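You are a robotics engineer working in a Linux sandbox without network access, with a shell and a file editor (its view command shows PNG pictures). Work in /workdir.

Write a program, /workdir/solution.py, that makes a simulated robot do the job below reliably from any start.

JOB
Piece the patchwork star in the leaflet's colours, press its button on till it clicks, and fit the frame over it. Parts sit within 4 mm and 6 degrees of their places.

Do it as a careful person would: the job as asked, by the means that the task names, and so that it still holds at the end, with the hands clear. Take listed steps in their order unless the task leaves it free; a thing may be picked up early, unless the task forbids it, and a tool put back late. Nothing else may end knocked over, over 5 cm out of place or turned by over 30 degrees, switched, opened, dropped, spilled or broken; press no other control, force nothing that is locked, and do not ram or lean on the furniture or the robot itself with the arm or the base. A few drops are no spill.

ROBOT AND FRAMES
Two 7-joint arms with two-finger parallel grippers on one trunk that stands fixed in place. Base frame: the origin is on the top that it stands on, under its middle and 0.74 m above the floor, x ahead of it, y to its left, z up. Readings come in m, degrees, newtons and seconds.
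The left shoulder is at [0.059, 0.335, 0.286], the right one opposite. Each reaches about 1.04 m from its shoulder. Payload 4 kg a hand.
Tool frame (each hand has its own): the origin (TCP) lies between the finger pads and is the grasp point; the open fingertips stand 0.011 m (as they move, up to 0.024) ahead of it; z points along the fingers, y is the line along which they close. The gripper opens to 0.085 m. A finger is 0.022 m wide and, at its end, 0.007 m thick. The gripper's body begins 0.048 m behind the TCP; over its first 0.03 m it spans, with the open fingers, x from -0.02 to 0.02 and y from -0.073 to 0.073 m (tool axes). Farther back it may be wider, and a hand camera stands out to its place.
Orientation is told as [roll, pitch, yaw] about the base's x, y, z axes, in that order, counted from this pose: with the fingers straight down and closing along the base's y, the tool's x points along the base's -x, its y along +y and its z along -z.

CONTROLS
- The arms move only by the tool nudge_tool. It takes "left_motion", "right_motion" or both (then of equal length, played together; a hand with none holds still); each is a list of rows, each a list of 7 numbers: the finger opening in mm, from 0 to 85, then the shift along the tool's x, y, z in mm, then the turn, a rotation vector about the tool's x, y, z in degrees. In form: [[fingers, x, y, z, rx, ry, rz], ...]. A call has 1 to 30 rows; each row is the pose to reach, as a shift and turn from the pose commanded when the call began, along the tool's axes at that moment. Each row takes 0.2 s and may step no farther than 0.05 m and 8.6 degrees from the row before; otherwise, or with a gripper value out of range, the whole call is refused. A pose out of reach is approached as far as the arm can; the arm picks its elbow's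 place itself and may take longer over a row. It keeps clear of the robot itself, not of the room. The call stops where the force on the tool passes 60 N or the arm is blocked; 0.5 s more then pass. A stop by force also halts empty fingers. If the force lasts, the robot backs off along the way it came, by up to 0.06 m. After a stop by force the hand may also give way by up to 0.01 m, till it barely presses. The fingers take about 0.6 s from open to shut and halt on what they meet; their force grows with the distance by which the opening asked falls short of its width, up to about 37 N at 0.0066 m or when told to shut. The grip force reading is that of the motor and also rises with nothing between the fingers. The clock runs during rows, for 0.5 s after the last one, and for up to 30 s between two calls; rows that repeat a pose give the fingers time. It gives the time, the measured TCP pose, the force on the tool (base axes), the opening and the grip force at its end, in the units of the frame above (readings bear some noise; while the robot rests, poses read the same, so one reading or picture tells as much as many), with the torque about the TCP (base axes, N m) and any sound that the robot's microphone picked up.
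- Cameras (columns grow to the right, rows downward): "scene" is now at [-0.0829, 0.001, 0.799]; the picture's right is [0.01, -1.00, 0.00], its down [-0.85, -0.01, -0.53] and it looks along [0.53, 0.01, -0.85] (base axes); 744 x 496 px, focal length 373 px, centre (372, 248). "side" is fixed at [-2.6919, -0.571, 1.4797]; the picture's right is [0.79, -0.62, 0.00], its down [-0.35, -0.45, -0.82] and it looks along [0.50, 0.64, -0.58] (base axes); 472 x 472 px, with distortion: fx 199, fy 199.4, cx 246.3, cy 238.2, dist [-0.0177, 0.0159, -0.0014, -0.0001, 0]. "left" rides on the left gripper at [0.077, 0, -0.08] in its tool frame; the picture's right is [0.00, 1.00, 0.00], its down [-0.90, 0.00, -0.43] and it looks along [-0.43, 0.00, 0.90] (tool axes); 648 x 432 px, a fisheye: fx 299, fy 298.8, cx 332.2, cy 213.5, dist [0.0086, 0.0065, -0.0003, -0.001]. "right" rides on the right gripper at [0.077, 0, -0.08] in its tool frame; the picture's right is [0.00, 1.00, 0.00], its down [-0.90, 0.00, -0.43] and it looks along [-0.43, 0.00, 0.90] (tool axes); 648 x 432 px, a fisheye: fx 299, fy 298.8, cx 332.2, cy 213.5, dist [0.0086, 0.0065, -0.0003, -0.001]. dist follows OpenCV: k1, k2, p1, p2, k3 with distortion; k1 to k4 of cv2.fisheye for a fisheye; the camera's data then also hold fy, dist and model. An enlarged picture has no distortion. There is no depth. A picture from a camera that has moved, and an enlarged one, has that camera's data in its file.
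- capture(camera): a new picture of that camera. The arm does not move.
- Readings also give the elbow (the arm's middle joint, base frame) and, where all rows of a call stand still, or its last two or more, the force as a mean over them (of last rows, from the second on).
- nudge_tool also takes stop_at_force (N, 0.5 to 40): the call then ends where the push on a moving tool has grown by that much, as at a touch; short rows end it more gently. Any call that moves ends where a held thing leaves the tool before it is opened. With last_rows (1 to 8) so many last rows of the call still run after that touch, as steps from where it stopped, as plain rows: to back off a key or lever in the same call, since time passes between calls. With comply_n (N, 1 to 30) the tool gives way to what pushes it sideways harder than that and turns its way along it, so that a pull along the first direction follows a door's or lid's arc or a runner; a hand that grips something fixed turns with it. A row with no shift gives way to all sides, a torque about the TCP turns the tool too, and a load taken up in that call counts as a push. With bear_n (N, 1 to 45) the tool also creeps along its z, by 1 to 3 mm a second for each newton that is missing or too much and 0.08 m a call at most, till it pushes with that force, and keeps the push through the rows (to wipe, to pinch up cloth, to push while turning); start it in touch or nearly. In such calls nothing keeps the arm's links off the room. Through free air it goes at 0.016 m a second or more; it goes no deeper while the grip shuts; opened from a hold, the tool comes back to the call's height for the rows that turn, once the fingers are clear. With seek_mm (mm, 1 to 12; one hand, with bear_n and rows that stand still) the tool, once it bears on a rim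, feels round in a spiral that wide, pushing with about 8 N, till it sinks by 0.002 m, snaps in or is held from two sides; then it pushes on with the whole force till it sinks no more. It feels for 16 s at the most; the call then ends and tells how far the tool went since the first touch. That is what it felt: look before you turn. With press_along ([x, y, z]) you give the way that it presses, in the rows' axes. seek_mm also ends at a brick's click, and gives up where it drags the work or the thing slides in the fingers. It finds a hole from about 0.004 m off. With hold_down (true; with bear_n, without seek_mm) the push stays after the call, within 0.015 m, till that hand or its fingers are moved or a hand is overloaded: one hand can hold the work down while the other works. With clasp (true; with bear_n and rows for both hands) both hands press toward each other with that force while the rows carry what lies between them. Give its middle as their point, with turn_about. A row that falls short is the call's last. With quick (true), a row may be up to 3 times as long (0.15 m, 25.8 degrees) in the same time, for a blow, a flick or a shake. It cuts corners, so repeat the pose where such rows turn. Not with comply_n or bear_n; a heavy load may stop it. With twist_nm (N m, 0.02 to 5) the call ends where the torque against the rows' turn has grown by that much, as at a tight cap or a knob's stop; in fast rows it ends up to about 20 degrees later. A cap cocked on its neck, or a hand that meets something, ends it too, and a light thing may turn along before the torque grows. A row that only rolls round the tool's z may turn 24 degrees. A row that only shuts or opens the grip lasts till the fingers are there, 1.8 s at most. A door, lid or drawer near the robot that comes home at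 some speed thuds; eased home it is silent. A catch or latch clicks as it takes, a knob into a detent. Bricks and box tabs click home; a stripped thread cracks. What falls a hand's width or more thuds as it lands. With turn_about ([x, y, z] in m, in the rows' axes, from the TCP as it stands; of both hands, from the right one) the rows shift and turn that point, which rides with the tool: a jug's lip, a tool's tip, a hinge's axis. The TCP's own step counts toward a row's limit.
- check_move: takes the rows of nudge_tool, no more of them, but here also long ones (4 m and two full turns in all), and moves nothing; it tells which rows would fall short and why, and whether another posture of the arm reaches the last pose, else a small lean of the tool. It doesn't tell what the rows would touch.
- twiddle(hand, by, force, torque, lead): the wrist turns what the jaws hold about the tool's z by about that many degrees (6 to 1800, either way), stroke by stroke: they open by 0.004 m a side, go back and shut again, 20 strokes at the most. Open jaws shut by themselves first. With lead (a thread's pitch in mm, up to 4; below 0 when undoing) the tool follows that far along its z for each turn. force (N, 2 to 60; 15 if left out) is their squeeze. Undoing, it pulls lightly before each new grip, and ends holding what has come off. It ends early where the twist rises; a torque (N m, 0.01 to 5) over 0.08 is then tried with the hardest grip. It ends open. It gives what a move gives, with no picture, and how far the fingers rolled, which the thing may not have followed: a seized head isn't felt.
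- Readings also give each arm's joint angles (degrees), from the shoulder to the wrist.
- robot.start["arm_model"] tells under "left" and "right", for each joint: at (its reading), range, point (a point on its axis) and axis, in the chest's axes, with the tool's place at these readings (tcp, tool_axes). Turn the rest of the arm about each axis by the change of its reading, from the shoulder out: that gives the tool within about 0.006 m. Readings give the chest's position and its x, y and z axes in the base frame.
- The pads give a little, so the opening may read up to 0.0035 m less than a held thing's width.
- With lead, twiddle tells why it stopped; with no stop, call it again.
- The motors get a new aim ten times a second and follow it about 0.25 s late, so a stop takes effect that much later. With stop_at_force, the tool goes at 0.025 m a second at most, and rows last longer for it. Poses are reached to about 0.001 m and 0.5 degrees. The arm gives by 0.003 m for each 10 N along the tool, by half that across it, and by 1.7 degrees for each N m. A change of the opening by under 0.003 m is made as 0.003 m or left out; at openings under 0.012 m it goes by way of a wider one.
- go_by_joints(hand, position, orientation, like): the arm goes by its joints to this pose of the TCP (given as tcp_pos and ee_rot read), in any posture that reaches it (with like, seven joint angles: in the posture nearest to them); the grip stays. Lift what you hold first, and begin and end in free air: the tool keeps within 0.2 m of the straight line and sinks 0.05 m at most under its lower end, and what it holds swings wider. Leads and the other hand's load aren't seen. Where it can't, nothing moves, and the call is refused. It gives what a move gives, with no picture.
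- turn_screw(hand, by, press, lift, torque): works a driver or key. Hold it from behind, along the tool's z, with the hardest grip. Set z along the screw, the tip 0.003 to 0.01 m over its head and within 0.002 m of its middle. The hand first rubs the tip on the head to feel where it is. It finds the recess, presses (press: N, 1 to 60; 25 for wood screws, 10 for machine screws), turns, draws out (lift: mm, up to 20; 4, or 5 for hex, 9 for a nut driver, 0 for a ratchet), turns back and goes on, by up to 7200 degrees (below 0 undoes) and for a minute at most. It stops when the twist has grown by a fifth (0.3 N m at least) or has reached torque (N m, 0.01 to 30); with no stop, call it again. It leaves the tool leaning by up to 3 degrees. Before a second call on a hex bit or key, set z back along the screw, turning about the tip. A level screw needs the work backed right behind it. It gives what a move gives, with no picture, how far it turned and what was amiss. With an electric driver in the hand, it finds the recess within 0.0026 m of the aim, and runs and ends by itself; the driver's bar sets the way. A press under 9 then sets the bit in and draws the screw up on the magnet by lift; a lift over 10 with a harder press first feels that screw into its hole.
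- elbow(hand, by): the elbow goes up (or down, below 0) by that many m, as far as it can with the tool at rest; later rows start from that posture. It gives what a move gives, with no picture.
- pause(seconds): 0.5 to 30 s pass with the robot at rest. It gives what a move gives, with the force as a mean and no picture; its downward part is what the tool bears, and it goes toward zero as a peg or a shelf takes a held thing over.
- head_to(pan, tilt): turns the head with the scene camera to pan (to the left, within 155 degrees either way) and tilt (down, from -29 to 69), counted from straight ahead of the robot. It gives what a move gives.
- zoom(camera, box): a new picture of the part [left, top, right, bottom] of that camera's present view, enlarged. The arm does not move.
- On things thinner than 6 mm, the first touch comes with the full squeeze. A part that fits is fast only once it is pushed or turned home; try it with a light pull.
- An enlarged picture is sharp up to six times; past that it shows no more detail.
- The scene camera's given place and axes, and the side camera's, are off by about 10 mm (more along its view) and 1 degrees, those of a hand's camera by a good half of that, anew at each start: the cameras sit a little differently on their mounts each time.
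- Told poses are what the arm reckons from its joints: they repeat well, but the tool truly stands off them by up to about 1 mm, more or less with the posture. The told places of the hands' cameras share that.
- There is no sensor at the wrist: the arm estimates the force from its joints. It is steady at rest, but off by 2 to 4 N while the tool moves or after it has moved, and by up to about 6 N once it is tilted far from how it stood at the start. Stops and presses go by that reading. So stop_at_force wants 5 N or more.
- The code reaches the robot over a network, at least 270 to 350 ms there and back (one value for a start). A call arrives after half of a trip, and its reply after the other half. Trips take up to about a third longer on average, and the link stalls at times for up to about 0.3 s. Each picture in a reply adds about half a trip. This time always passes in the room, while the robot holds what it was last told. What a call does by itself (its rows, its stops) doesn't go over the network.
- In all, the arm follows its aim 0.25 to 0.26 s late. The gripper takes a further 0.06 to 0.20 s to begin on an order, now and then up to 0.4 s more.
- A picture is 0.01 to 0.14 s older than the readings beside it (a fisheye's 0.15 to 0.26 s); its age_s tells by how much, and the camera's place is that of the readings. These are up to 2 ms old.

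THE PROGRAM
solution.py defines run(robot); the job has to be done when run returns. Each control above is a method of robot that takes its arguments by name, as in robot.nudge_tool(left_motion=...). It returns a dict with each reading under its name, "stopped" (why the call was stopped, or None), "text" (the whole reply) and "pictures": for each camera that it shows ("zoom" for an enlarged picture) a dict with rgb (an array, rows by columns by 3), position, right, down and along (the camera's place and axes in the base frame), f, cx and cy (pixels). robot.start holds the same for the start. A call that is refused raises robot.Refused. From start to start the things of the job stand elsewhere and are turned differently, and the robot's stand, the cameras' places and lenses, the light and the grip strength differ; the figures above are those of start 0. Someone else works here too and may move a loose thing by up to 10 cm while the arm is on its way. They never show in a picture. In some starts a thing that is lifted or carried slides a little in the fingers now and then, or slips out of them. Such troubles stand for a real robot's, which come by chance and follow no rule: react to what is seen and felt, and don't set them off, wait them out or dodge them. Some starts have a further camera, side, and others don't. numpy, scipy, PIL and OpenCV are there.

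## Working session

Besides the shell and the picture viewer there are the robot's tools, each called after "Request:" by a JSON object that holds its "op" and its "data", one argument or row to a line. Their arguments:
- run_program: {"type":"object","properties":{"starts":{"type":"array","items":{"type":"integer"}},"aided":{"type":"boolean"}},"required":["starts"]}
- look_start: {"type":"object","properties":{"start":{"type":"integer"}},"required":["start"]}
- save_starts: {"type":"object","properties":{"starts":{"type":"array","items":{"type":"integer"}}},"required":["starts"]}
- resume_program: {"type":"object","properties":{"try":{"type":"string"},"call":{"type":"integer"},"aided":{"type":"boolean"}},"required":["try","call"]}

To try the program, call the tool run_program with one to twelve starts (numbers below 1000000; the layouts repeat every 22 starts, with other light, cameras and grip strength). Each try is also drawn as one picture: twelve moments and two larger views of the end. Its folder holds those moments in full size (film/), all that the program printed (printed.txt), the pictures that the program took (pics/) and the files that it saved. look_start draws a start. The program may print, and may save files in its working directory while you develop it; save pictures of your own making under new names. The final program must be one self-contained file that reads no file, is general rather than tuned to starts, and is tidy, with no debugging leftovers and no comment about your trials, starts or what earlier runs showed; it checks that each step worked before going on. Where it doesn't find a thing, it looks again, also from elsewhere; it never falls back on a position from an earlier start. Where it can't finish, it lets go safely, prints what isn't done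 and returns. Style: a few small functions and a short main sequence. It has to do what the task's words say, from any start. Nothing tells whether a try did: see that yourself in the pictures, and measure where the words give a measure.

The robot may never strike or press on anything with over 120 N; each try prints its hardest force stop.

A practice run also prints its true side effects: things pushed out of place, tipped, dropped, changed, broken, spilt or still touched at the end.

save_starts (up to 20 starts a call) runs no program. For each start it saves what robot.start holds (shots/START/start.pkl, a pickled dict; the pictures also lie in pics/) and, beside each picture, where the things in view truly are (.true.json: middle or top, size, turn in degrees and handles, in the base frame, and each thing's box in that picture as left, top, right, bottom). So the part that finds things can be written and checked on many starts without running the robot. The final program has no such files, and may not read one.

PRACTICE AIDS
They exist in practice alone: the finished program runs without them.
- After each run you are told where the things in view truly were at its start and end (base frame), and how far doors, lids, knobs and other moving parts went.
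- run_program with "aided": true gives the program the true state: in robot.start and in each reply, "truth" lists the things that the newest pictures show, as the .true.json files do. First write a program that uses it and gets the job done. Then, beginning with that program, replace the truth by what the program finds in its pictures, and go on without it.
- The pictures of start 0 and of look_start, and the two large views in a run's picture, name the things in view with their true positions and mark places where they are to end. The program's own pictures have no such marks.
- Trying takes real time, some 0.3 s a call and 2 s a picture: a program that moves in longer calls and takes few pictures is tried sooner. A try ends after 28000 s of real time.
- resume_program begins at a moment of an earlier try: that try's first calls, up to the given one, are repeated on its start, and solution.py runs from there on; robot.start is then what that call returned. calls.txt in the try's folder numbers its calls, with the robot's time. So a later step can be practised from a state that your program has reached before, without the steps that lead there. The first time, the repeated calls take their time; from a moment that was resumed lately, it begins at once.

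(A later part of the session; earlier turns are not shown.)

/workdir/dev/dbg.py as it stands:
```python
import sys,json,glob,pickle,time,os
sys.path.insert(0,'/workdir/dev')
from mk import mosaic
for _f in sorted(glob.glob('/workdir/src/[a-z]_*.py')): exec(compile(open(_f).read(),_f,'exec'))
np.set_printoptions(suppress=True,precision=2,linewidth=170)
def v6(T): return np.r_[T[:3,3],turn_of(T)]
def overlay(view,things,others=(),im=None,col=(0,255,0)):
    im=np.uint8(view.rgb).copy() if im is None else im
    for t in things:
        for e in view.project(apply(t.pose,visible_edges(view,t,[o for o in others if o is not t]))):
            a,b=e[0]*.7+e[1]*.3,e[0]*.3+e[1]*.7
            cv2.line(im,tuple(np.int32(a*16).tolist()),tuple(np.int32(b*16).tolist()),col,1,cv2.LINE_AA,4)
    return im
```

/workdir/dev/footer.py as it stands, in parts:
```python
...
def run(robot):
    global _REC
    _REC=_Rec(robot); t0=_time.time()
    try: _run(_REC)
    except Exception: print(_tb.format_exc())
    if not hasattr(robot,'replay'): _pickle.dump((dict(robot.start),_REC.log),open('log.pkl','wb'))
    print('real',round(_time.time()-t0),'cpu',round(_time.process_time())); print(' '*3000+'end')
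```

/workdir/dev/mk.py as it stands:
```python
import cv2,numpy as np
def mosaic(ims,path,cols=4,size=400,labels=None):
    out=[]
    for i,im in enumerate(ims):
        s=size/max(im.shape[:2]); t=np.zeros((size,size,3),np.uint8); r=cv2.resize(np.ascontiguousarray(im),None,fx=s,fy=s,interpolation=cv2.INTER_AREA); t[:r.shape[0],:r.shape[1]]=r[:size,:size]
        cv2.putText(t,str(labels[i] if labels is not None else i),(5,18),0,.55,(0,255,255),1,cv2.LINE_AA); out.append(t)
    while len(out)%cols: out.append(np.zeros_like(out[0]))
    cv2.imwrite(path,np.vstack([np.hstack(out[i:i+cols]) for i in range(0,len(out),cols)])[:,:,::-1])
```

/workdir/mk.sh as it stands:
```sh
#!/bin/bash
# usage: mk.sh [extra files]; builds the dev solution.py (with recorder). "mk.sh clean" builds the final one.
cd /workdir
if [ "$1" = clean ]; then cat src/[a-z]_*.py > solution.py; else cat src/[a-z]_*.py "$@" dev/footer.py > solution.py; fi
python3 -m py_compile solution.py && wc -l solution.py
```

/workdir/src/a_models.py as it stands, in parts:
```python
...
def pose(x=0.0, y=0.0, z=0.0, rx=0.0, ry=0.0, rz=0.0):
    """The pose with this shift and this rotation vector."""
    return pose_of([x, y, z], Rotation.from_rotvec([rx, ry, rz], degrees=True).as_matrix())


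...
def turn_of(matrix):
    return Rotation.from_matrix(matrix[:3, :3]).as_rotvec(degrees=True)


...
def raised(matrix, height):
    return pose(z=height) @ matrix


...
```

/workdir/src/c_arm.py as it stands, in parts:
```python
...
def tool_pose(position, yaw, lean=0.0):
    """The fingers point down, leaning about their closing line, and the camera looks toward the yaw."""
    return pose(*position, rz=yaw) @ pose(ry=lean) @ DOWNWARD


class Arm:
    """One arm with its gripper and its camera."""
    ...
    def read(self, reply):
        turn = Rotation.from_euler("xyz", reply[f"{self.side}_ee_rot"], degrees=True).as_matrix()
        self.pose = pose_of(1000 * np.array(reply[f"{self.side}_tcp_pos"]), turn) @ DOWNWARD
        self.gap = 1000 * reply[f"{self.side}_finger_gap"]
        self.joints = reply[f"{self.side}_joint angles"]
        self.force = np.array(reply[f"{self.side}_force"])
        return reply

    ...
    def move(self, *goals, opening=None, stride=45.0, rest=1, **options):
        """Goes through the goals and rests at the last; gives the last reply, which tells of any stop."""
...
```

```bash
cd /workdir/runs; cut -c1-190 007_start8/printed.txt | grep -v '^ *$'; grep -v nudge 007_start18/printed.txt | cut -c1-150 | grep -v '\[\]$'; cd ../dev; python3 -c "
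from dbg import *
ims=[]
for r in ('007_start8','007_start18'):
    f=sorted(glob.glob(f'../runs/{r}/pics/*zoom.png')); ims+=[cv2.imread(f[i])[:,:,::-1] for i in (0,1,3,4,6)]
mosaic(ims,'../tmp/a.png',5,380)"
```

```text
[[-0.0008, -0.0006, 0.0013, -0.4399], [-0.0, -0.0004, -0.0009, -0.4], [0.0007, 0.0013, 0.0006, -0.2337]]
  #1 fit  fingers s=0.54 [414.2, 192.7, 341.3] yaw -179.6 tilt 179.2 d [6.4, 6.5, -0.4, -0.7, -0.3, -0.4]
mount left [0. 0. 0.] [ 0.  0. -0.]
[[-0.0011, -0.0008, 0.0016, 1.5], [-0.0, -0.0008, -0.0008, -0.7], [0.0004, 0.0016, 0.0008, 0.4]]
  #2 fit  fingers s=0.87 [488.0, -343.5, 246.1] yaw -179.7 tilt 179.6 d [9.5, -7.2, -2.6, 0.3, 0.2, -0.4]
mount right [-9.29  7.3   2.82] [-0.19  0.08  0.49]
[array([534.,  40.,  20.]), array([854., 104.,  20.])]
  #3 t4.7 nudge l n9 g85 [541.5, 53.1, 250.4] [-0.3, -0.1, 60.0] F [0.2, 1.1, 1.1] gap 85.3 q [18, 38, -22, 65, 14, 78, 80]
  #4 fit wooden tray s=0.51 [509.7, 46.4, 19.9] yaw -179.7 tilt 0.2 d [-3.7, -2.4, -0.1, -0.1, -0.2, 0.3]
  #4 fit wooden tray s=0.49 [509.8, 55.7, 20.4] yaw 0.3 tilt 0.3 d [3.8, -6.8, 0.4, 0.1, 0.3, 0.3]
  #4 fit wooden tray s=0.47 [507.4, 46.3, 19.1] yaw 90.4 tilt 0.3 d [-6.7, -10.4, -0.9, 0.1, -0.2, 0.4]
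  #4 fit wooden tray s=0.50 [509.9, 46.6, 20.8] yaw -89.6 tilt 0.1 d [6.4, -5.1, 0.8, -0.1, 0.0, 0.4]
  #5 t11.8 nudge l n21 g85 [472.8, 32.5, 242.9] [0.0, -11.3, -142.0] F [1.0, 0.2, 0.5] gap 85.3 q [34, 32, 9, 74, -15, 78, -60]
  #6 t14.3 nudge l n8 g85 [450.7, 26.3, 241.3] [-0.1, -14.9, -89.5] F [0.7, 2.1, 0.2] gap 85.3 q [43, 23, 19, 92, -24, 61, -104]
STAR None
  #8 t16.5 nudge l n3 g85 [509.8, 76.5, 249.3] [0.2, -0.3, -89.8] F [0.9, 1.6, 0.8] gap 85.3 q [43, 31, 24, 76, -13, 74, -109]
cream []
pink [[-188, -190], [-191, -262]]
red []
blue [[-162, 178]]
orange []
green []
brass [[-209, -25], [-156, -109], [-155, 103]]
brown []
cream []
pink []
red []
blue [[-160, 176]]
orange [[-35, 173]]
green [[142, -96], [134, -121], [133, -70], [144, -46]]
brass [[-209, -25], [-155, -109], [-154, 101], [127, -159], [77, 99]]
brown []
cream [[77, 156]]
pink [[87, 169]]
red []
blue []
orange []
green [[141, -87], [143, -60], [135, -112], [143, -33], [145, -6]]
brass [[78, 100]]
brown []
  #12 t29.1 nudge l n9 g85 [470.0, 26.9, 89.4] [-0.1, 0.0, -149.3] F [0.3, 2.5, 1.1] gap 85.3 q [41, 40, 8, 90, -7, 49, -61]
  #13 fit wooden tray s=0.30 [512.3, 47.4, 18.0] yaw -179.8 tilt 0.1 d [-2.6, -1.0, -1.8, -0.0, 0.3, -0.2]
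  #14 fit  fingers s=0.84 [478.9, 24.7, 101.0] yaw 30.9 tilt 179.4 d [6.5, 6.4, -11.1, -0.8, -0.2, -0.3]
mount left [-6.79 -5.14 10.73] [ 0.23 -0.83 -0.07]
  #15 t31.8 nudge l n2 g85 [470.1, 25.9, 90.0] [-0.2, 0.0, -149.8] F [0.8, 1.4, 0.3] gap 85.3 q [41, 40, 8, 90, -7, 49, -60]
err [ 0.05 -0.22  0.01] [0.2  0.   0.13]
  #16 t33.1 nudge l n2 g85 [470.1, 25.9, 90.1] [-0.2, 0.0, -149.8] F [0.8, 1.5, 0.3] gap 85.3 q [41, 40, 8, 90, -7, 49, -60]
err [ 0.05 -0.22  0.11] [0.2  0.   0.13]
  #17 t34.4 nudge l n2 g85 [470.3, 26.7, 89.6] [0.3, -0.2, -149.3] F [1.2, 1.7, 0.7] gap 85.3 q [41, 40, 8, 91, -7, 48, -60]
err [ 0.25  0.58 -0.39] [-0.3  -0.2  -0.37]
  #18 t35.8 nudge l n3 g85 [470.0, 26.7, 80.3] [0.1, 0.3, -149.7] F [0.7, 1.9, 2.6] gap 85.3 q [41, 41, 8, 91, -7, 47, -60]
err [-0.05  0.58  0.31] [-0.1   0.3   0.03]
  #19 t37.1 nudge l n2 g85 [470.7, 25.3, 80.0] [0.0, -0.1, -149.7] F [0.9, 2.3, 2.3] gap 85.3 q [41, 41, 8, 91, -7, 48, -60]
err [ 0.65 -0.82  0.01] [ 0.   -0.1   0.03]
  #20 t38.4 nudge l n2 g85 [469.2, 26.1, 79.7] [0.0, -0.2, -149.7] F [0.7, 2.3, 2.2] gap 85.3 q [41, 41, 8, 91, -7, 47, -60]
err [-0.85 -0.02 -0.29] [ 0.   -0.2   0.03]
  #21 t40.0 nudge l n4 g85 [470.5, 26.2, 64.5] [0.0, 0.3, -149.7] F [0.1, 0.7, 1.5] gap 85.3 q [41, 42, 8, 92, -7, 45, -60]
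err [ 0.45  0.08 -0.49] [-0.    0.3   0.03]
  #22 t41.3 nudge l n2 g85 [470.5, 26.0, 66.0] [0.1, 0.3, -149.7] F [0.1, 0.8, 1.8] gap 85.3 q [41, 42, 8, 92, -7, 45, -60]
err [ 0.45 -0.12  1.01] [-0.1   0.3   0.03]
real 50 cpu 12
[[-0.0011, 0.0008, -0.0017, 0.3598], [-0.0, -0.0012, -0.0001, 0.3957], [-0.0004, -0.0017, -0.0008, 0.064]]
  #1 fit  fingers s=0.83 [427.6, 175.2, 290.7] yaw -179.7 tilt 179.2 d [-1.0, 2.0, -6.9, 0.7, 0.4, -0.2]
mount left [ 1.54 -2.56  7.43] [-0.4   0.53  0.51]
[[-0.0002, 0.0011, -0.0023, -0.9], [-0.0, -0.0006, 0.0008, 0.2], [-0.0009, -0.0023, -0.0011, 0.0]]
  #2 fit  fingers s=0.87 [500.9, -334.4, 234.4] yaw -179.5 tilt 179.5 d [-0.9, 0.5, 10.0, -0.4, 0.3, -0.5]
mount right [ 1.33  0.92 -9.64] [-0.29 -0.63  0.28]
[array([466., 100.,  20.])]
  #4 fit wooden tray s=0.43 [487.5, 78.6, 22.2] yaw -135.2 tilt 0.1 d [2.7, -6.4, 2.2, 0.0, 0.1, -0.2]
  #4 fit wooden tray s=0.62 [478.2, 88.0, 21.6] yaw 44.9 tilt 0.1 d [-2.7, 1.1, 1.6, 0.0, -0.1, -0.1]
  #4 fit wooden tray s=0.61 [478.2, 87.9, 21.5] yaw 134.9 tilt 0.3 d [10.6, -6.2, 1.5, -0.1, -0.3, -0.1]
  #4 fit wooden tray s=0.47 [480.9, 88.6, 16.4] yaw -45.0 tilt 0.4 d [-9.1, -9.4, -3.6, 0.4, -0.1, -0.0]
STAR ['red', 'blue', 'orange', 'green', 'red', 'blue', 'orange', 'green']
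blue [[-167, -133], [-385, -5]]
orange [[-169, 0], [-386, -133]]
green [[-239, -133], [-313, -3]]
brass [[-172, 25], [-101, -122]]
cream [[-152, 91]]
blue [[-166, -133]]
orange [[-165, -5]]
brass [[19, -175], [101, 100], [-100, -123], [-170, 24], [101, -123], [-100, 101], [-169, -33]]
pink [[186, -160], [249, -163], [320, -156]]
brown [[278, 20]]
  #12 fit wooden tray s=0.68 [478.1, 88.3, 21.8] yaw 45.0 tilt 0.2 d [0.2, 0.3, 0.3, -0.2, 0.0, 0.1]
  #13 fit  fingers s=0.85 [492.5, 129.4, 91.1] yaw -104.8 tilt 179.8 d [0.0, -0.0, 0.0, -0.1, 0.0, -0.1]
mount left [ 1.58 -2.33  7.44] [-0.42  0.44  0.57]
err [ 0.23 -0.65  0.54] [-0.2   0.2  -0.23]
err [-0.57  0.55 -0.36] [0.3  0.1  0.27]
err [ 0.33 -0.55 -0.46] [ 0.2  -0.4  -0.23]
err [0.13 0.05 0.64] [-0.2   0.2   0.27]
err [ 0.03  0.35 -0.66] [-0.2   0.2   0.27]
err [-0.37 -0.55  0.24] [ 0.2  -0.4  -0.23]
err [-0.77  0.65 -0.06] [ 0.3   0.1  -0.23]
err [ 0.83 -0.55  0.54] [-0.2   0.2   0.17]
real 45 cpu 12
                                                                                                                                                      
```

View /workdir/tmp/a.png

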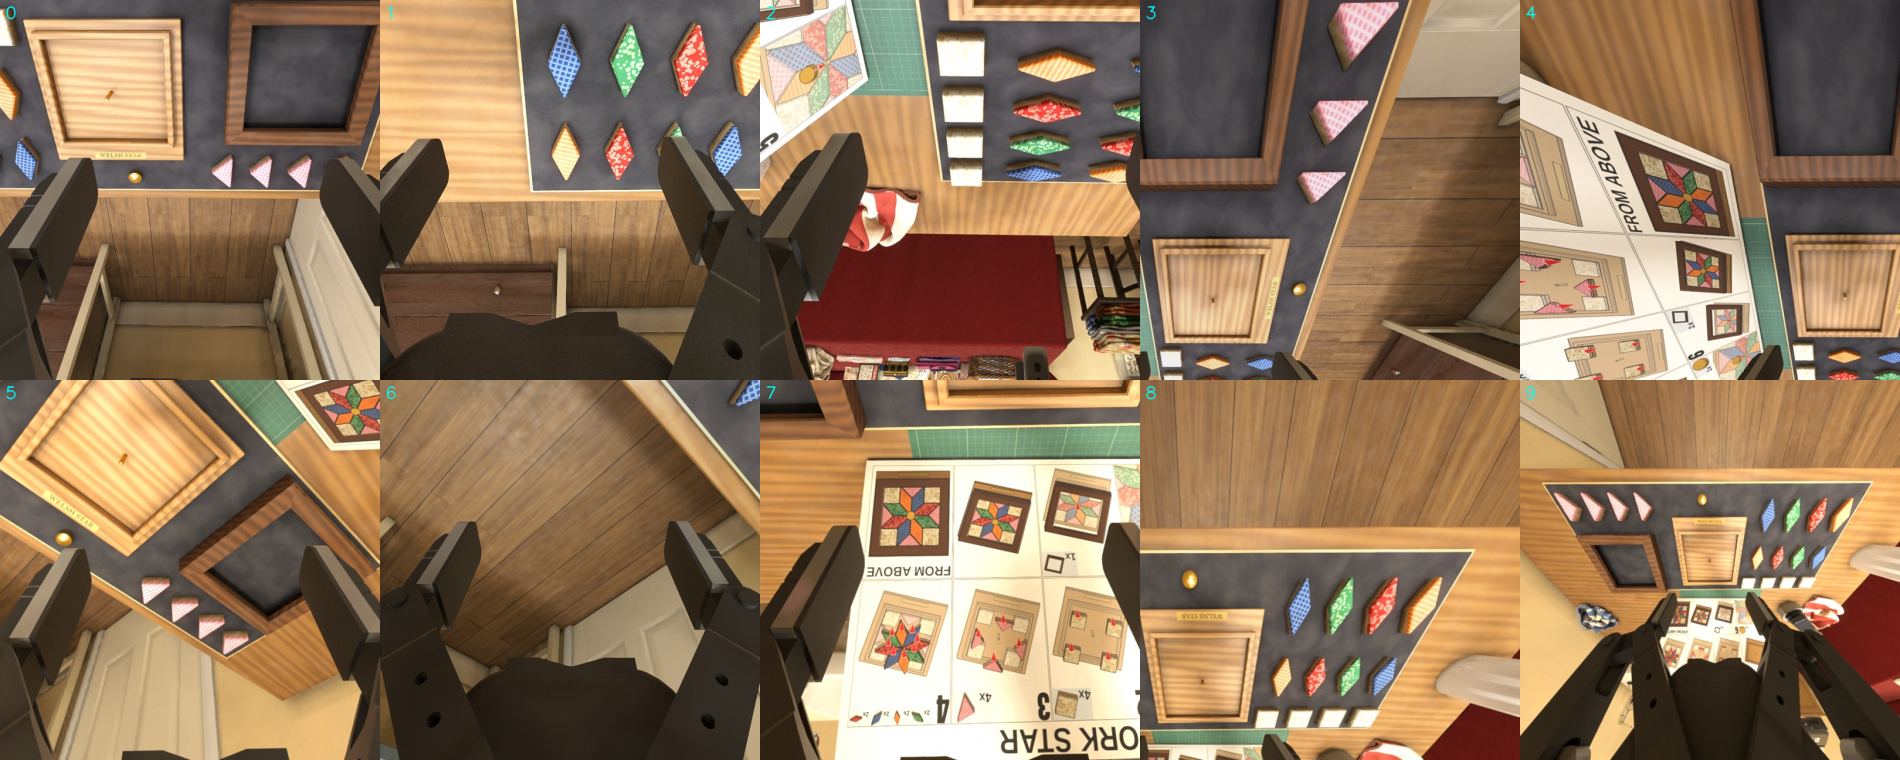

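```bash
cd /workdir; cat > dev/x2.py <<'E'

def run(robot):
    a=Arm(robot,'left')
    goal=tool_pose([478,89,110],100); a.move(goal); aim=goal
    def go(tag,T,n=1,rest=1):
        nonlocal aim
        d=inv(aim)@T; v=np.r_[d[:3,3],turn_of(d)]
        rows=[[85,*(v*k/n).tolist()] for k in range(1,n+1)]; rows+=rows[-1:]*rest
        a.read(robot.nudge_tool(left_motion=rows)); aim=T
        print('E',tag,np.round(a.pose[:3,3]-T[:3,3],1).tolist(),np.round(turn_of(a.pose@inv(T)),1).tolist())
    for i in range(3): go('still',goal,1,3)
    for i in range(1,9): go(f'x{.2*i:.1f}',pose(.2*i)@goal)
    g=aim
    for i in range(1,8): go(f'yaw{.1*i:.1f}',g@pose(rz=-.1*i))
    for i in range(4):
        go('up',goal,1,1); go('dn10',raised(goal,-10),2,1); go('dn20',raised(goal,-20),2,1)
    for i in range(2):
        go('up',goal,1,1); go('slow10',raised(goal,-10),10,0); go('still',aim,1,0); go('still',aim,1,5)
    go('up',goal)
    for i in range(1,8): go(f'z{2*i}',raised(goal,-2*i),1,0)
E
./mk.sh dev/x2.py; sed -i "s/print(' '\*3000+'end')/print('\\\\n'*1600)/" dev/footer.py; ./mk.sh dev/x2.py
```

```text
514 solution.py
514 solution.py
```

Request:
{"op": "run_program", "data": {
  "starts": [3]
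}}

```text
start 3: the program ran to its end; ended at 66 s after 47 calls; force stops 0; side effects: none; picture: runs/008_start3/film.png
truly, at the start (base frame, m): cream square patch middle [0.127, -0.12, 0.019], turned 45.0 degrees; cream square patch middle [0.184, -0.064, 0.019], turned 45.0 degrees; cream square patch middle [0.24, -0.007, 0.019], turned 45.0 degrees; cream square patch middle [0.297, 0.049, 0.019], turned 45.0 degrees; pink triangle patch middle [0.715, 0.104, 0.019], turned 45.0 degrees; pink triangle patch middle [0.763, 0.152, 0.019], turned 45.0 degrees; pink triangle patch middle [0.811, 0.2, 0.019], turned 45.0 degrees; pink triangle patch middle [0.859, 0.248, 0.019], turned 45.0 degrees; red diamond patch middle [0.35, -0.227, 0.019], turned 135.0 degrees; blue diamond patch middle [0.209, -0.187, 0.019], turned 135.0 degrees; orange diamond patch middle [0.361, -0.035, 0.019], turned 135.0 degrees; green diamond patch middle [0.401, -0.176, 0.019], turned 135.0 degrees; red diamond patch middle [0.31, -0.086, 0.019], turned 135.0 degrees; blue diamond patch middle [0.452, -0.125, 0.019], turned 135.0 degrees; orange diamond patch middle [0.299, -0.278, 0.019], turned 135.0 degrees; green diamond patch middle [0.26, -0.136, 0.019], turned 135.0 degrees
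truly, at the end (base frame, m): cream square patch middle [0.127, -0.12, 0.019], turned 45.0 degrees; cream square patch middle [0.184, -0.064, 0.019], turned 45.0 degrees; cream square patch middle [0.24, -0.007, 0.019], turned 45.0 degrees; cream square patch middle [0.297, 0.049, 0.019], turned 45.0 degrees; pink triangle patch middle [0.715, 0.104, 0.019], turned 45.0 degrees; pink triangle patch middle [0.763, 0.152, 0.019], turned 45.0 degrees; pink triangle patch middle [0.811, 0.2, 0.019], turned 45.0 degrees; pink triangle patch middle [0.859, 0.248, 0.019], turned 45.0 degrees; red diamond patch middle [0.35, -0.227, 0.019], turned 135.0 degrees; blue diamond patch middle [0.209, -0.187, 0.019], turned 135.0 degrees; orange diamond patch middle [0.361, -0.035, 0.019], turned 135.0 degrees; green diamond patch middle [0.401, -0.176, 0.019], turned 135.0 degrees; red diamond patch middle [0.31, -0.086, 0.019], turned 135.0 degrees; blue diamond patch middle [0.452, -0.125, 0.019], turned 135.0 degrees; orange diamond patch middle [0.299, -0.278, 0.019], turned 135.0 degrees; green diamond patch middle [0.26, -0.136, 0.019], turned 135.0 degrees
[23, 36, -10, 95, 7, 48, 43]
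E z4 [0.1, 0.1, 0.3] [-0.0, 0.1, 0.0]
  #43 t61.5 nudge l n1 g85 [478.4, 89.0, 104.5] [0.2, 0.0, 100.0] F [-1.5, 1.7, 2.3] gap 85.2 q [23, 37, -10, 95, 7, 48, 43]
E z6 [0.4, 0.0, 0.5] [-0.0, 0.2, -0.0]
  #44 t62.5 nudge l n1 g85 [478.2, 88.9, 102.0] [0.2, 0.0, 100.0] F [-1.3, 1.5, 2.5] gap 85.2 q [23, 37, -10, 95, 8, 48, 43]
E z8 [0.2, -0.1, 0.0] [-0.0, 0.2, -0.0]
  #45 t63.5 nudge l n1 g85 [478.0, 89.1, 99.8] [0.2, -0.1, 100.0] F [-1.8, 0.7, 3.0] gap 85.2 q [23, 37, -9, 95, 8, 47, 43]
E z10 [0.0, 0.1, -0.2] [0.1, 0.2, 0.0]
  #46 t64.5 nudge l n1 g85 [478.2, 89.3, 97.8] [0.2, -0.1, 100.0] F [-1.3, 0.7, 2.6] gap 85.2 q [23, 37, -9, 95, 8, 47, 43]
E z12 [0.2, 0.3, -0.2] [0.1, 0.2, 0.0]
  #47 t65.5 nudge l n1 g85 [478.0, 89.2, 96.0] [0.2, 0.0, 100.0] F [-1.4, 0.9, 2.7] gap 85.2 q [23, 37, -9, 95, 8, 47, 43]
E z14 [0.0, 0.2, 0.0] [-0.0, 0.2, -0.0]
real 53 cpu 1
```

```bash
cd /workdir/runs; grep ^E 008_start3/printed.txt | tr -d ',' | cut -c3- | paste - - 
```

```text
still [0.1 0.3 0.5] [-0.0 0.1 0.0]	still [0.1 0.3 0.5] [-0.0 0.1 0.0]
still [0.1 0.3 0.5] [-0.0 0.2 -0.0]	x0.2 [-0.1 0.3 0.5] [-0.0 0.2 -0.0]
x0.4 [-0.3 0.3 0.5] [-0.0 0.2 -0.0]	x0.6 [-0.5 0.3 0.5] [-0.0 0.2 -0.0]
x0.8 [0.5 0.4 0.5] [-0.0 0.2 -0.0]	x1.0 [0.3 0.4 0.5] [-0.0 0.2 -0.0]
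x1.2 [0.1 0.4 0.5] [-0.0 0.2 -0.0]	x1.4 [-0.1 0.4 0.5] [-0.0 0.2 -0.0]
x1.6 [-0.4 0.4 0.5] [-0.0 0.2 -0.0]	yaw0.1 [-0.3 0.4 0.5] [-0.0 0.2 -0.1]
yaw0.2 [-0.3 0.4 0.5] [-0.0 0.2 -0.2]	yaw0.3 [-0.4 0.4 0.4] [-0.0 0.2 0.2]
yaw0.4 [-0.4 0.4 0.4] [-0.0 0.2 0.1]	yaw0.5 [-0.4 0.4 0.4] [-0.0 0.2 0.0]
yaw0.6 [-0.4 0.4 0.4] [-0.0 0.2 -0.1]	yaw0.7 [-0.4 0.4 0.4] [-0.0 0.2 -0.2]
up [0.1 0.5 0.5] [-0.0 0.2 -0.0]	dn10 [0.3 0.1 0.1] [-0.0 0.2 -0.0]
dn20 [0.1 -0.2 0.0] [-0.0 0.2 -0.0]	up [-0.4 0.3 -0.1] [-0.0 0.1 0.0]
dn10 [0.1 0.3 -0.4] [0.1 0.2 0.0]	dn20 [0.4 0.0 -0.1] [-0.0 0.2 -0.0]
up [-0.2 0.2 0.2] [-0.0 0.2 -0.0]	dn10 [0.0 0.0 0.2] [-0.0 0.1 0.0]
dn20 [0.3 -0.1 -0.3] [-0.0 0.2 -0.0]	up [-0.2 -0.2 0.1] [-0.0 0.2 -0.0]
dn10 [0.2 0.7 0.1] [-0.0 0.2 -0.0]	dn20 [0.0 0.7 -0.5] [0.1 0.2 0.0]
up [0.0 0.5 0.5] [-0.0 0.1 0.0]	slow10 [0.5 0.1 0.2] [-0.0 0.2 -0.0]
still [0.4 0.1 0.3] [-0.0 0.2 -0.0]	still [0.4 0.2 0.2] [-0.0 0.2 -0.0]
up [0.1 0.2 0.3] [-0.0 0.2 -0.0]	slow10 [0.2 0.2 0.3] [0.1 0.2 0.0]
still [0.3 0.1 0.5] [-0.0 0.1 0.0]	still [0.3 0.1 0.5] [-0.0 0.2 -0.0]
up [-0.3 0.2 0.2] [-0.0 0.2 -0.0]	z2 [0.0 0.2 -0.1] [-0.0 0.2 -0.0]
z4 [0.1 0.1 0.3] [-0.0 0.1 0.0]	z6 [0.4 0.0 0.5] [-0.0 0.2 -0.0]
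z8 [0.2 -0.1 0.0] [-0.0 0.2 -0.0]	z10 [0.0 0.1 -0.2] [0.1 0.2 0.0]
z12 [0.2 0.3 -0.2] [0.1 0.2 0.0]	z14 [0.0 0.2 0.0] [-0.0 0.2 -0.0]
```

```bash
cd /workdir; ls; cat mk.sh; wc -l src/* dev/*
```

```text
__pycache__
dev
mk.sh
pics
runs
shots
solution.py
src
start0
tmp
#!/bin/bash
# usage: mk.sh [extra files]; builds the dev solution.py (with recorder). "mk.sh clean" builds the final one.
cd /workdir
if [ "$1" = clean ]; then cat src/[a-z]_*.py > solution.py; else cat src/[a-z]_*.py "$@" dev/footer.py > solution.py; fi
python3 -m py_compile solution.py && wc -l solution.py
  180 src/a_models.py
  178 src/b_vision.py
  105 src/c_arm.py
   28 dev/col.py
   13 dev/dbg.py
   47 dev/fit2.py
   30 dev/fit3.py
   16 dev/fit4.py
   44 dev/fit5.py
   29 dev/fit_tray.py
   31 dev/footer.py
   77 dev/geo.py
   39 dev/lib0.py
    8 dev/mk.py
   17 dev/mont.py
  146 dev/p2.pkl
  161 dev/p3.pkl
   88 dev/p4.pkl
  109 dev/p5.pkl
   22 dev/t1.py
    9 dev/t2.py
   16 dev/tr.py
   67 dev/tray.pkl
   27 dev/x1.py
   20 dev/x2.py
 1507 total
```

```bash
cd /workdir; cat src/a_models.py
```

```text
"""Pieces the patchwork star, presses its button on and fits the frame.

Lengths are in mm, angles in degrees, poses are 4 x 4 matrices in the base frame. Each part is found by its colour
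and outline, and then measured by fitting the edges of its model to a picture from the hand that works on it.
"""
from dataclasses import dataclass
from itertools import product

import cv2
import numpy as np
from numpy.linalg import inv, norm
from scipy.spatial import ConvexHull
from scipy.spatial.transform import Rotation


# ---------------------------------------------------------------- geometry

def pose(x=0.0, y=0.0, z=0.0, rx=0.0, ry=0.0, rz=0.0):
    """The pose with this shift and this rotation vector."""
    return pose_of([x, y, z], Rotation.from_rotvec([rx, ry, rz], degrees=True).as_matrix())


def pose_of(position, axes):
    matrix = np.eye(4)
    matrix[:3, :3], matrix[:3, 3] = axes, position
    return matrix


def apply(matrix, points):
    return np.asarray(points, float) @ matrix[:3, :3].T + matrix[:3, 3]


def turn_of(matrix):
    return Rotation.from_matrix(matrix[:3, :3]).as_rotvec(degrees=True)


def tilt_of(matrix):
    return np.degrees(np.arccos(np.clip(matrix[2, 2], -1, 1)))


def heading(vector):
    return np.degrees(np.arctan2(vector[1], vector[0]))


def direction(angle):
    return np.array([np.cos(np.radians(angle)), np.sin(np.radians(angle))])


def raised(matrix, height):
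    return pose(z=height) @ matrix


def apart(first, second):
    """The level distance between two poses."""
    return norm(first[:2, 3] - second[:2, 3])


def corners(sides, inset=0.0):
    """The corners of a convex outline whose sides are given as (direction of the normal, distance)."""
    normals = np.array([direction(angle) for angle, _ in sides])
    offsets = np.array([distance - inset for _, distance in sides])
    return np.array([np.linalg.solve(normals[[i - 1, i]], offsets[[i - 1, i]]) for i in range(len(sides))])


def regular(count, distance):
    return [(360 * i / count, distance) for i in range(count)]


# ---------------------------------------------------------------- models

class Shape:
    """A rigid model: short edges to look for in pictures, and convex solids for sight lines and clearance."""

    def __init__(self, name, sides=(), height=0.0, symmetry=360, stride=10.0):
        self.name, self.sides, self.height, self.symmetry, self.stride = name, sides, height, symmetry, stride
        self.ends, self.faces, self.creases, self.solids = [], [], [], []

    def add_edge(self, start, end, faces, crease=False):
        """An edge shows where it is the outline; a crease also where both of its faces are in view."""
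        count = int(round(norm(np.subtract(end, start)) / self.stride + 0.25))
        cuts = np.linspace(start, end, count + 1)
        self.ends += list(zip(cuts, cuts[1:]))
        self.faces += [faces] * count
        self.creases += [crease] * count

    def add_solid(self, points):
        self.solids.append(np.unique(ConvexHull(points).equations.round(5), axis=0))

    def loft(self, profile, creases=(), sides=None, hollow=False):
        """Adds a body, or a ring of bars, with this profile of (inset, height) all round the outline."""
        sides = sides or self.sides
        rings = np.array([np.c_[corners(sides, inset), np.full(len(sides), z)] for inset, z in profile])
        steps = np.diff(profile + profile[:1], axis=0)
        steps = [steps[-1], *steps] if hollow else [(-1, 0), *steps[:-1], (1, 0)]
        for i, (angle, _) in enumerate(sides):
            following = (i + 1) % len(sides)
            normals = [[*direction(angle) * up, inward] for inward, up in steps]
            for k, ring in enumerate(rings):
                self.add_edge(ring[i], ring[following], normals[k:k + 2], k in creases)
            if hollow:
                self.add_solid(rings[:, [i, following]].reshape(-1, 3))
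            else:
                self.add_edge(rings[1, i], rings[-2, i], [[*direction(a), 0] for a in (sides[i - 1][0], angle)])
        if not hollow:
            self.add_solid(rings.reshape(-1, 3))
        return self


@dataclass(eq=False)
class Thing:
    shape: Shape
    pose: np.ndarray
    colour: str = ""

    def __str__(self):
        return f"{self.colour} {self.shape.name}"

    def at(self, where):
        return Thing(self.shape, where, self.colour)

    def distance(self, points):
        """How far each point lies outside the thing."""
        local = apply(inv(self.pose), points)
        return np.min([(local @ solid[:, :3].T + solid[:, 3]).max(1) for solid in self.shape.solids], axis=0)

    def hides(self, points, eye, margin):
        """Which points the thing, grown by the margin, hides from the eye."""
        local, eye = apply(inv(self.pose), points), apply(inv(self.pose), eye)
        hidden = np.zeros(len(points), bool)
        for solid in self.shape.solids:
            rate = (eye - local) @ solid[:, :3].T + 1e-9
            crossing = (margin - solid[:, 3] - local @ solid[:, :3].T) / rate
            enters = np.where(rate < 0, crossing, 0).max(1, initial=0)
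            hidden |= enters < np.where(rate > 0, crossing, 1).min(1, initial=1)
        return hidden


PATCH_PROFILE = [(1.5, 0), (0, 3), (0, 13), (0, 18), (2, 20)]
SQUARE = Shape("square", regular(4, 24.6), 20, 90).loft(PATCH_PROFILE, [2])
TRIANGLE = Shape("triangle", [(0, 17.2), (90, 31.6), (135, 12.16), (225, 12.16), (270, 31.6)], 20)
TRIANGLE.loft(PATCH_PROFILE, [2])
DIAMOND = Shape("diamond", [(0, 42), (67.5, 17.28), (112.5, 17.28), (180, 42), (247.5, 17.28), (292.5, 17.28)], 20, 180)
DIAMOND.loft(PATCH_PROFILE, [2])
BUTTON = Shape("button", regular(24, 11.93), 13.5, 15, 3).loft([(1.3, 0), (0, 1.3), (0, 9.8), (7, 13.2)], [2])
FRAME = Shape("frame", regular(4, 110), 31.2, 90, 16)
FRAME.loft([(0, 0), (0, 20.2), (14.3, 20.2), (14.3, 0)], hollow=True)
FRAME.loft([(0, 20.2), (0, 28.2), (3, 31.2), (26.15, 31.2), (27.65, 29.2), (27.65, 20.2)], [1, 2, 3, 4], hollow=True)
TRAY = Shape("tray", [(0, 110), (90, 110), (180, 110), (270, 128.5)], 0, 360, 16)
TRAY.loft([(1, -12), (0, -11), (0, -1), (1, 0)])
TRAY.loft([(0, 0), (0, 14), (7.5, 14), (9, 12), (9, 0)], [1, 2, 3], regular(4, 94.86), hollow=True)
TRAY.loft([(0, 0), (0, 1), (0, 25), (1.2, 27)], sides=regular(12, 2.95))
TRAY_FLOOR = 12.0  # above the mat
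PIN_TOP = 27.0  # above the tray's floor
FABRICS = {"cream": SQUARE, "pink": TRIANGLE, "red": DIAMOND, "blue": DIAMOND, "orange": DIAMOND, "green": DIAMOND}
PARTS = {**FABRICS, "brass": BUTTON, "brown": FRAME}
# The patches' places in the tray's frame, which has its origin at the foot of the pin and the name plate toward -y.
PLACES = {SQUARE: [pose(rz=turn) @ pose(60.3, 60.3) for turn in range(0, 360, 90)],
          TRIANGLE: [pose(rz=turn) @ pose(67.75) for turn in range(0, 360, 90)],
          DIAMOND: [pose(rz=22.5 + turn) @ pose(46.2) for turn in range(0, 360, 45)]}


def fingertip(gap):
    """How far the fingertips stand ahead of the TCP: their links swing them forward as they close."""
    return np.sqrt(57.5 ** 2 - (gap / 2 - 5.5) ** 2) - 33.12


def fingers(gap):
    """The two fingers in the tool frame, with the edges of their pads that the hand's camera sees."""
    shape, tip = Shape("fingers", stride=6), fingertip(gap)
    root = tip - 37.5
    for side in (1, -1):
        face, rubber, back, link = (side * (gap / 2 + depth) for depth in (0, 1.57, 6.6, 30))
        for start, end in [((11, back, root), (11, back, tip - 4)), ((11, rubber, root), (11, rubber, tip - 5)),
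                           ((-11, face, root), (-11, face, tip - 6)), ((7, face, tip), (-7, face, tip)),
                           ((11, rubber, root), (11, back, root))]:
            shape.add_edge(start, end, [[1, 0, 0], [-1, 0, 0]])
        shape.add_solid(list(product((-11, 11), (face, back), (root, tip))))
        shape.add_solid([(x, y, z) for x in (-8, 8) for y, z in
                         [(back, tip - 5), (back + 6 * side, tip - 5), (link, root - 25), (back, root - 25)]])
    return shape
```

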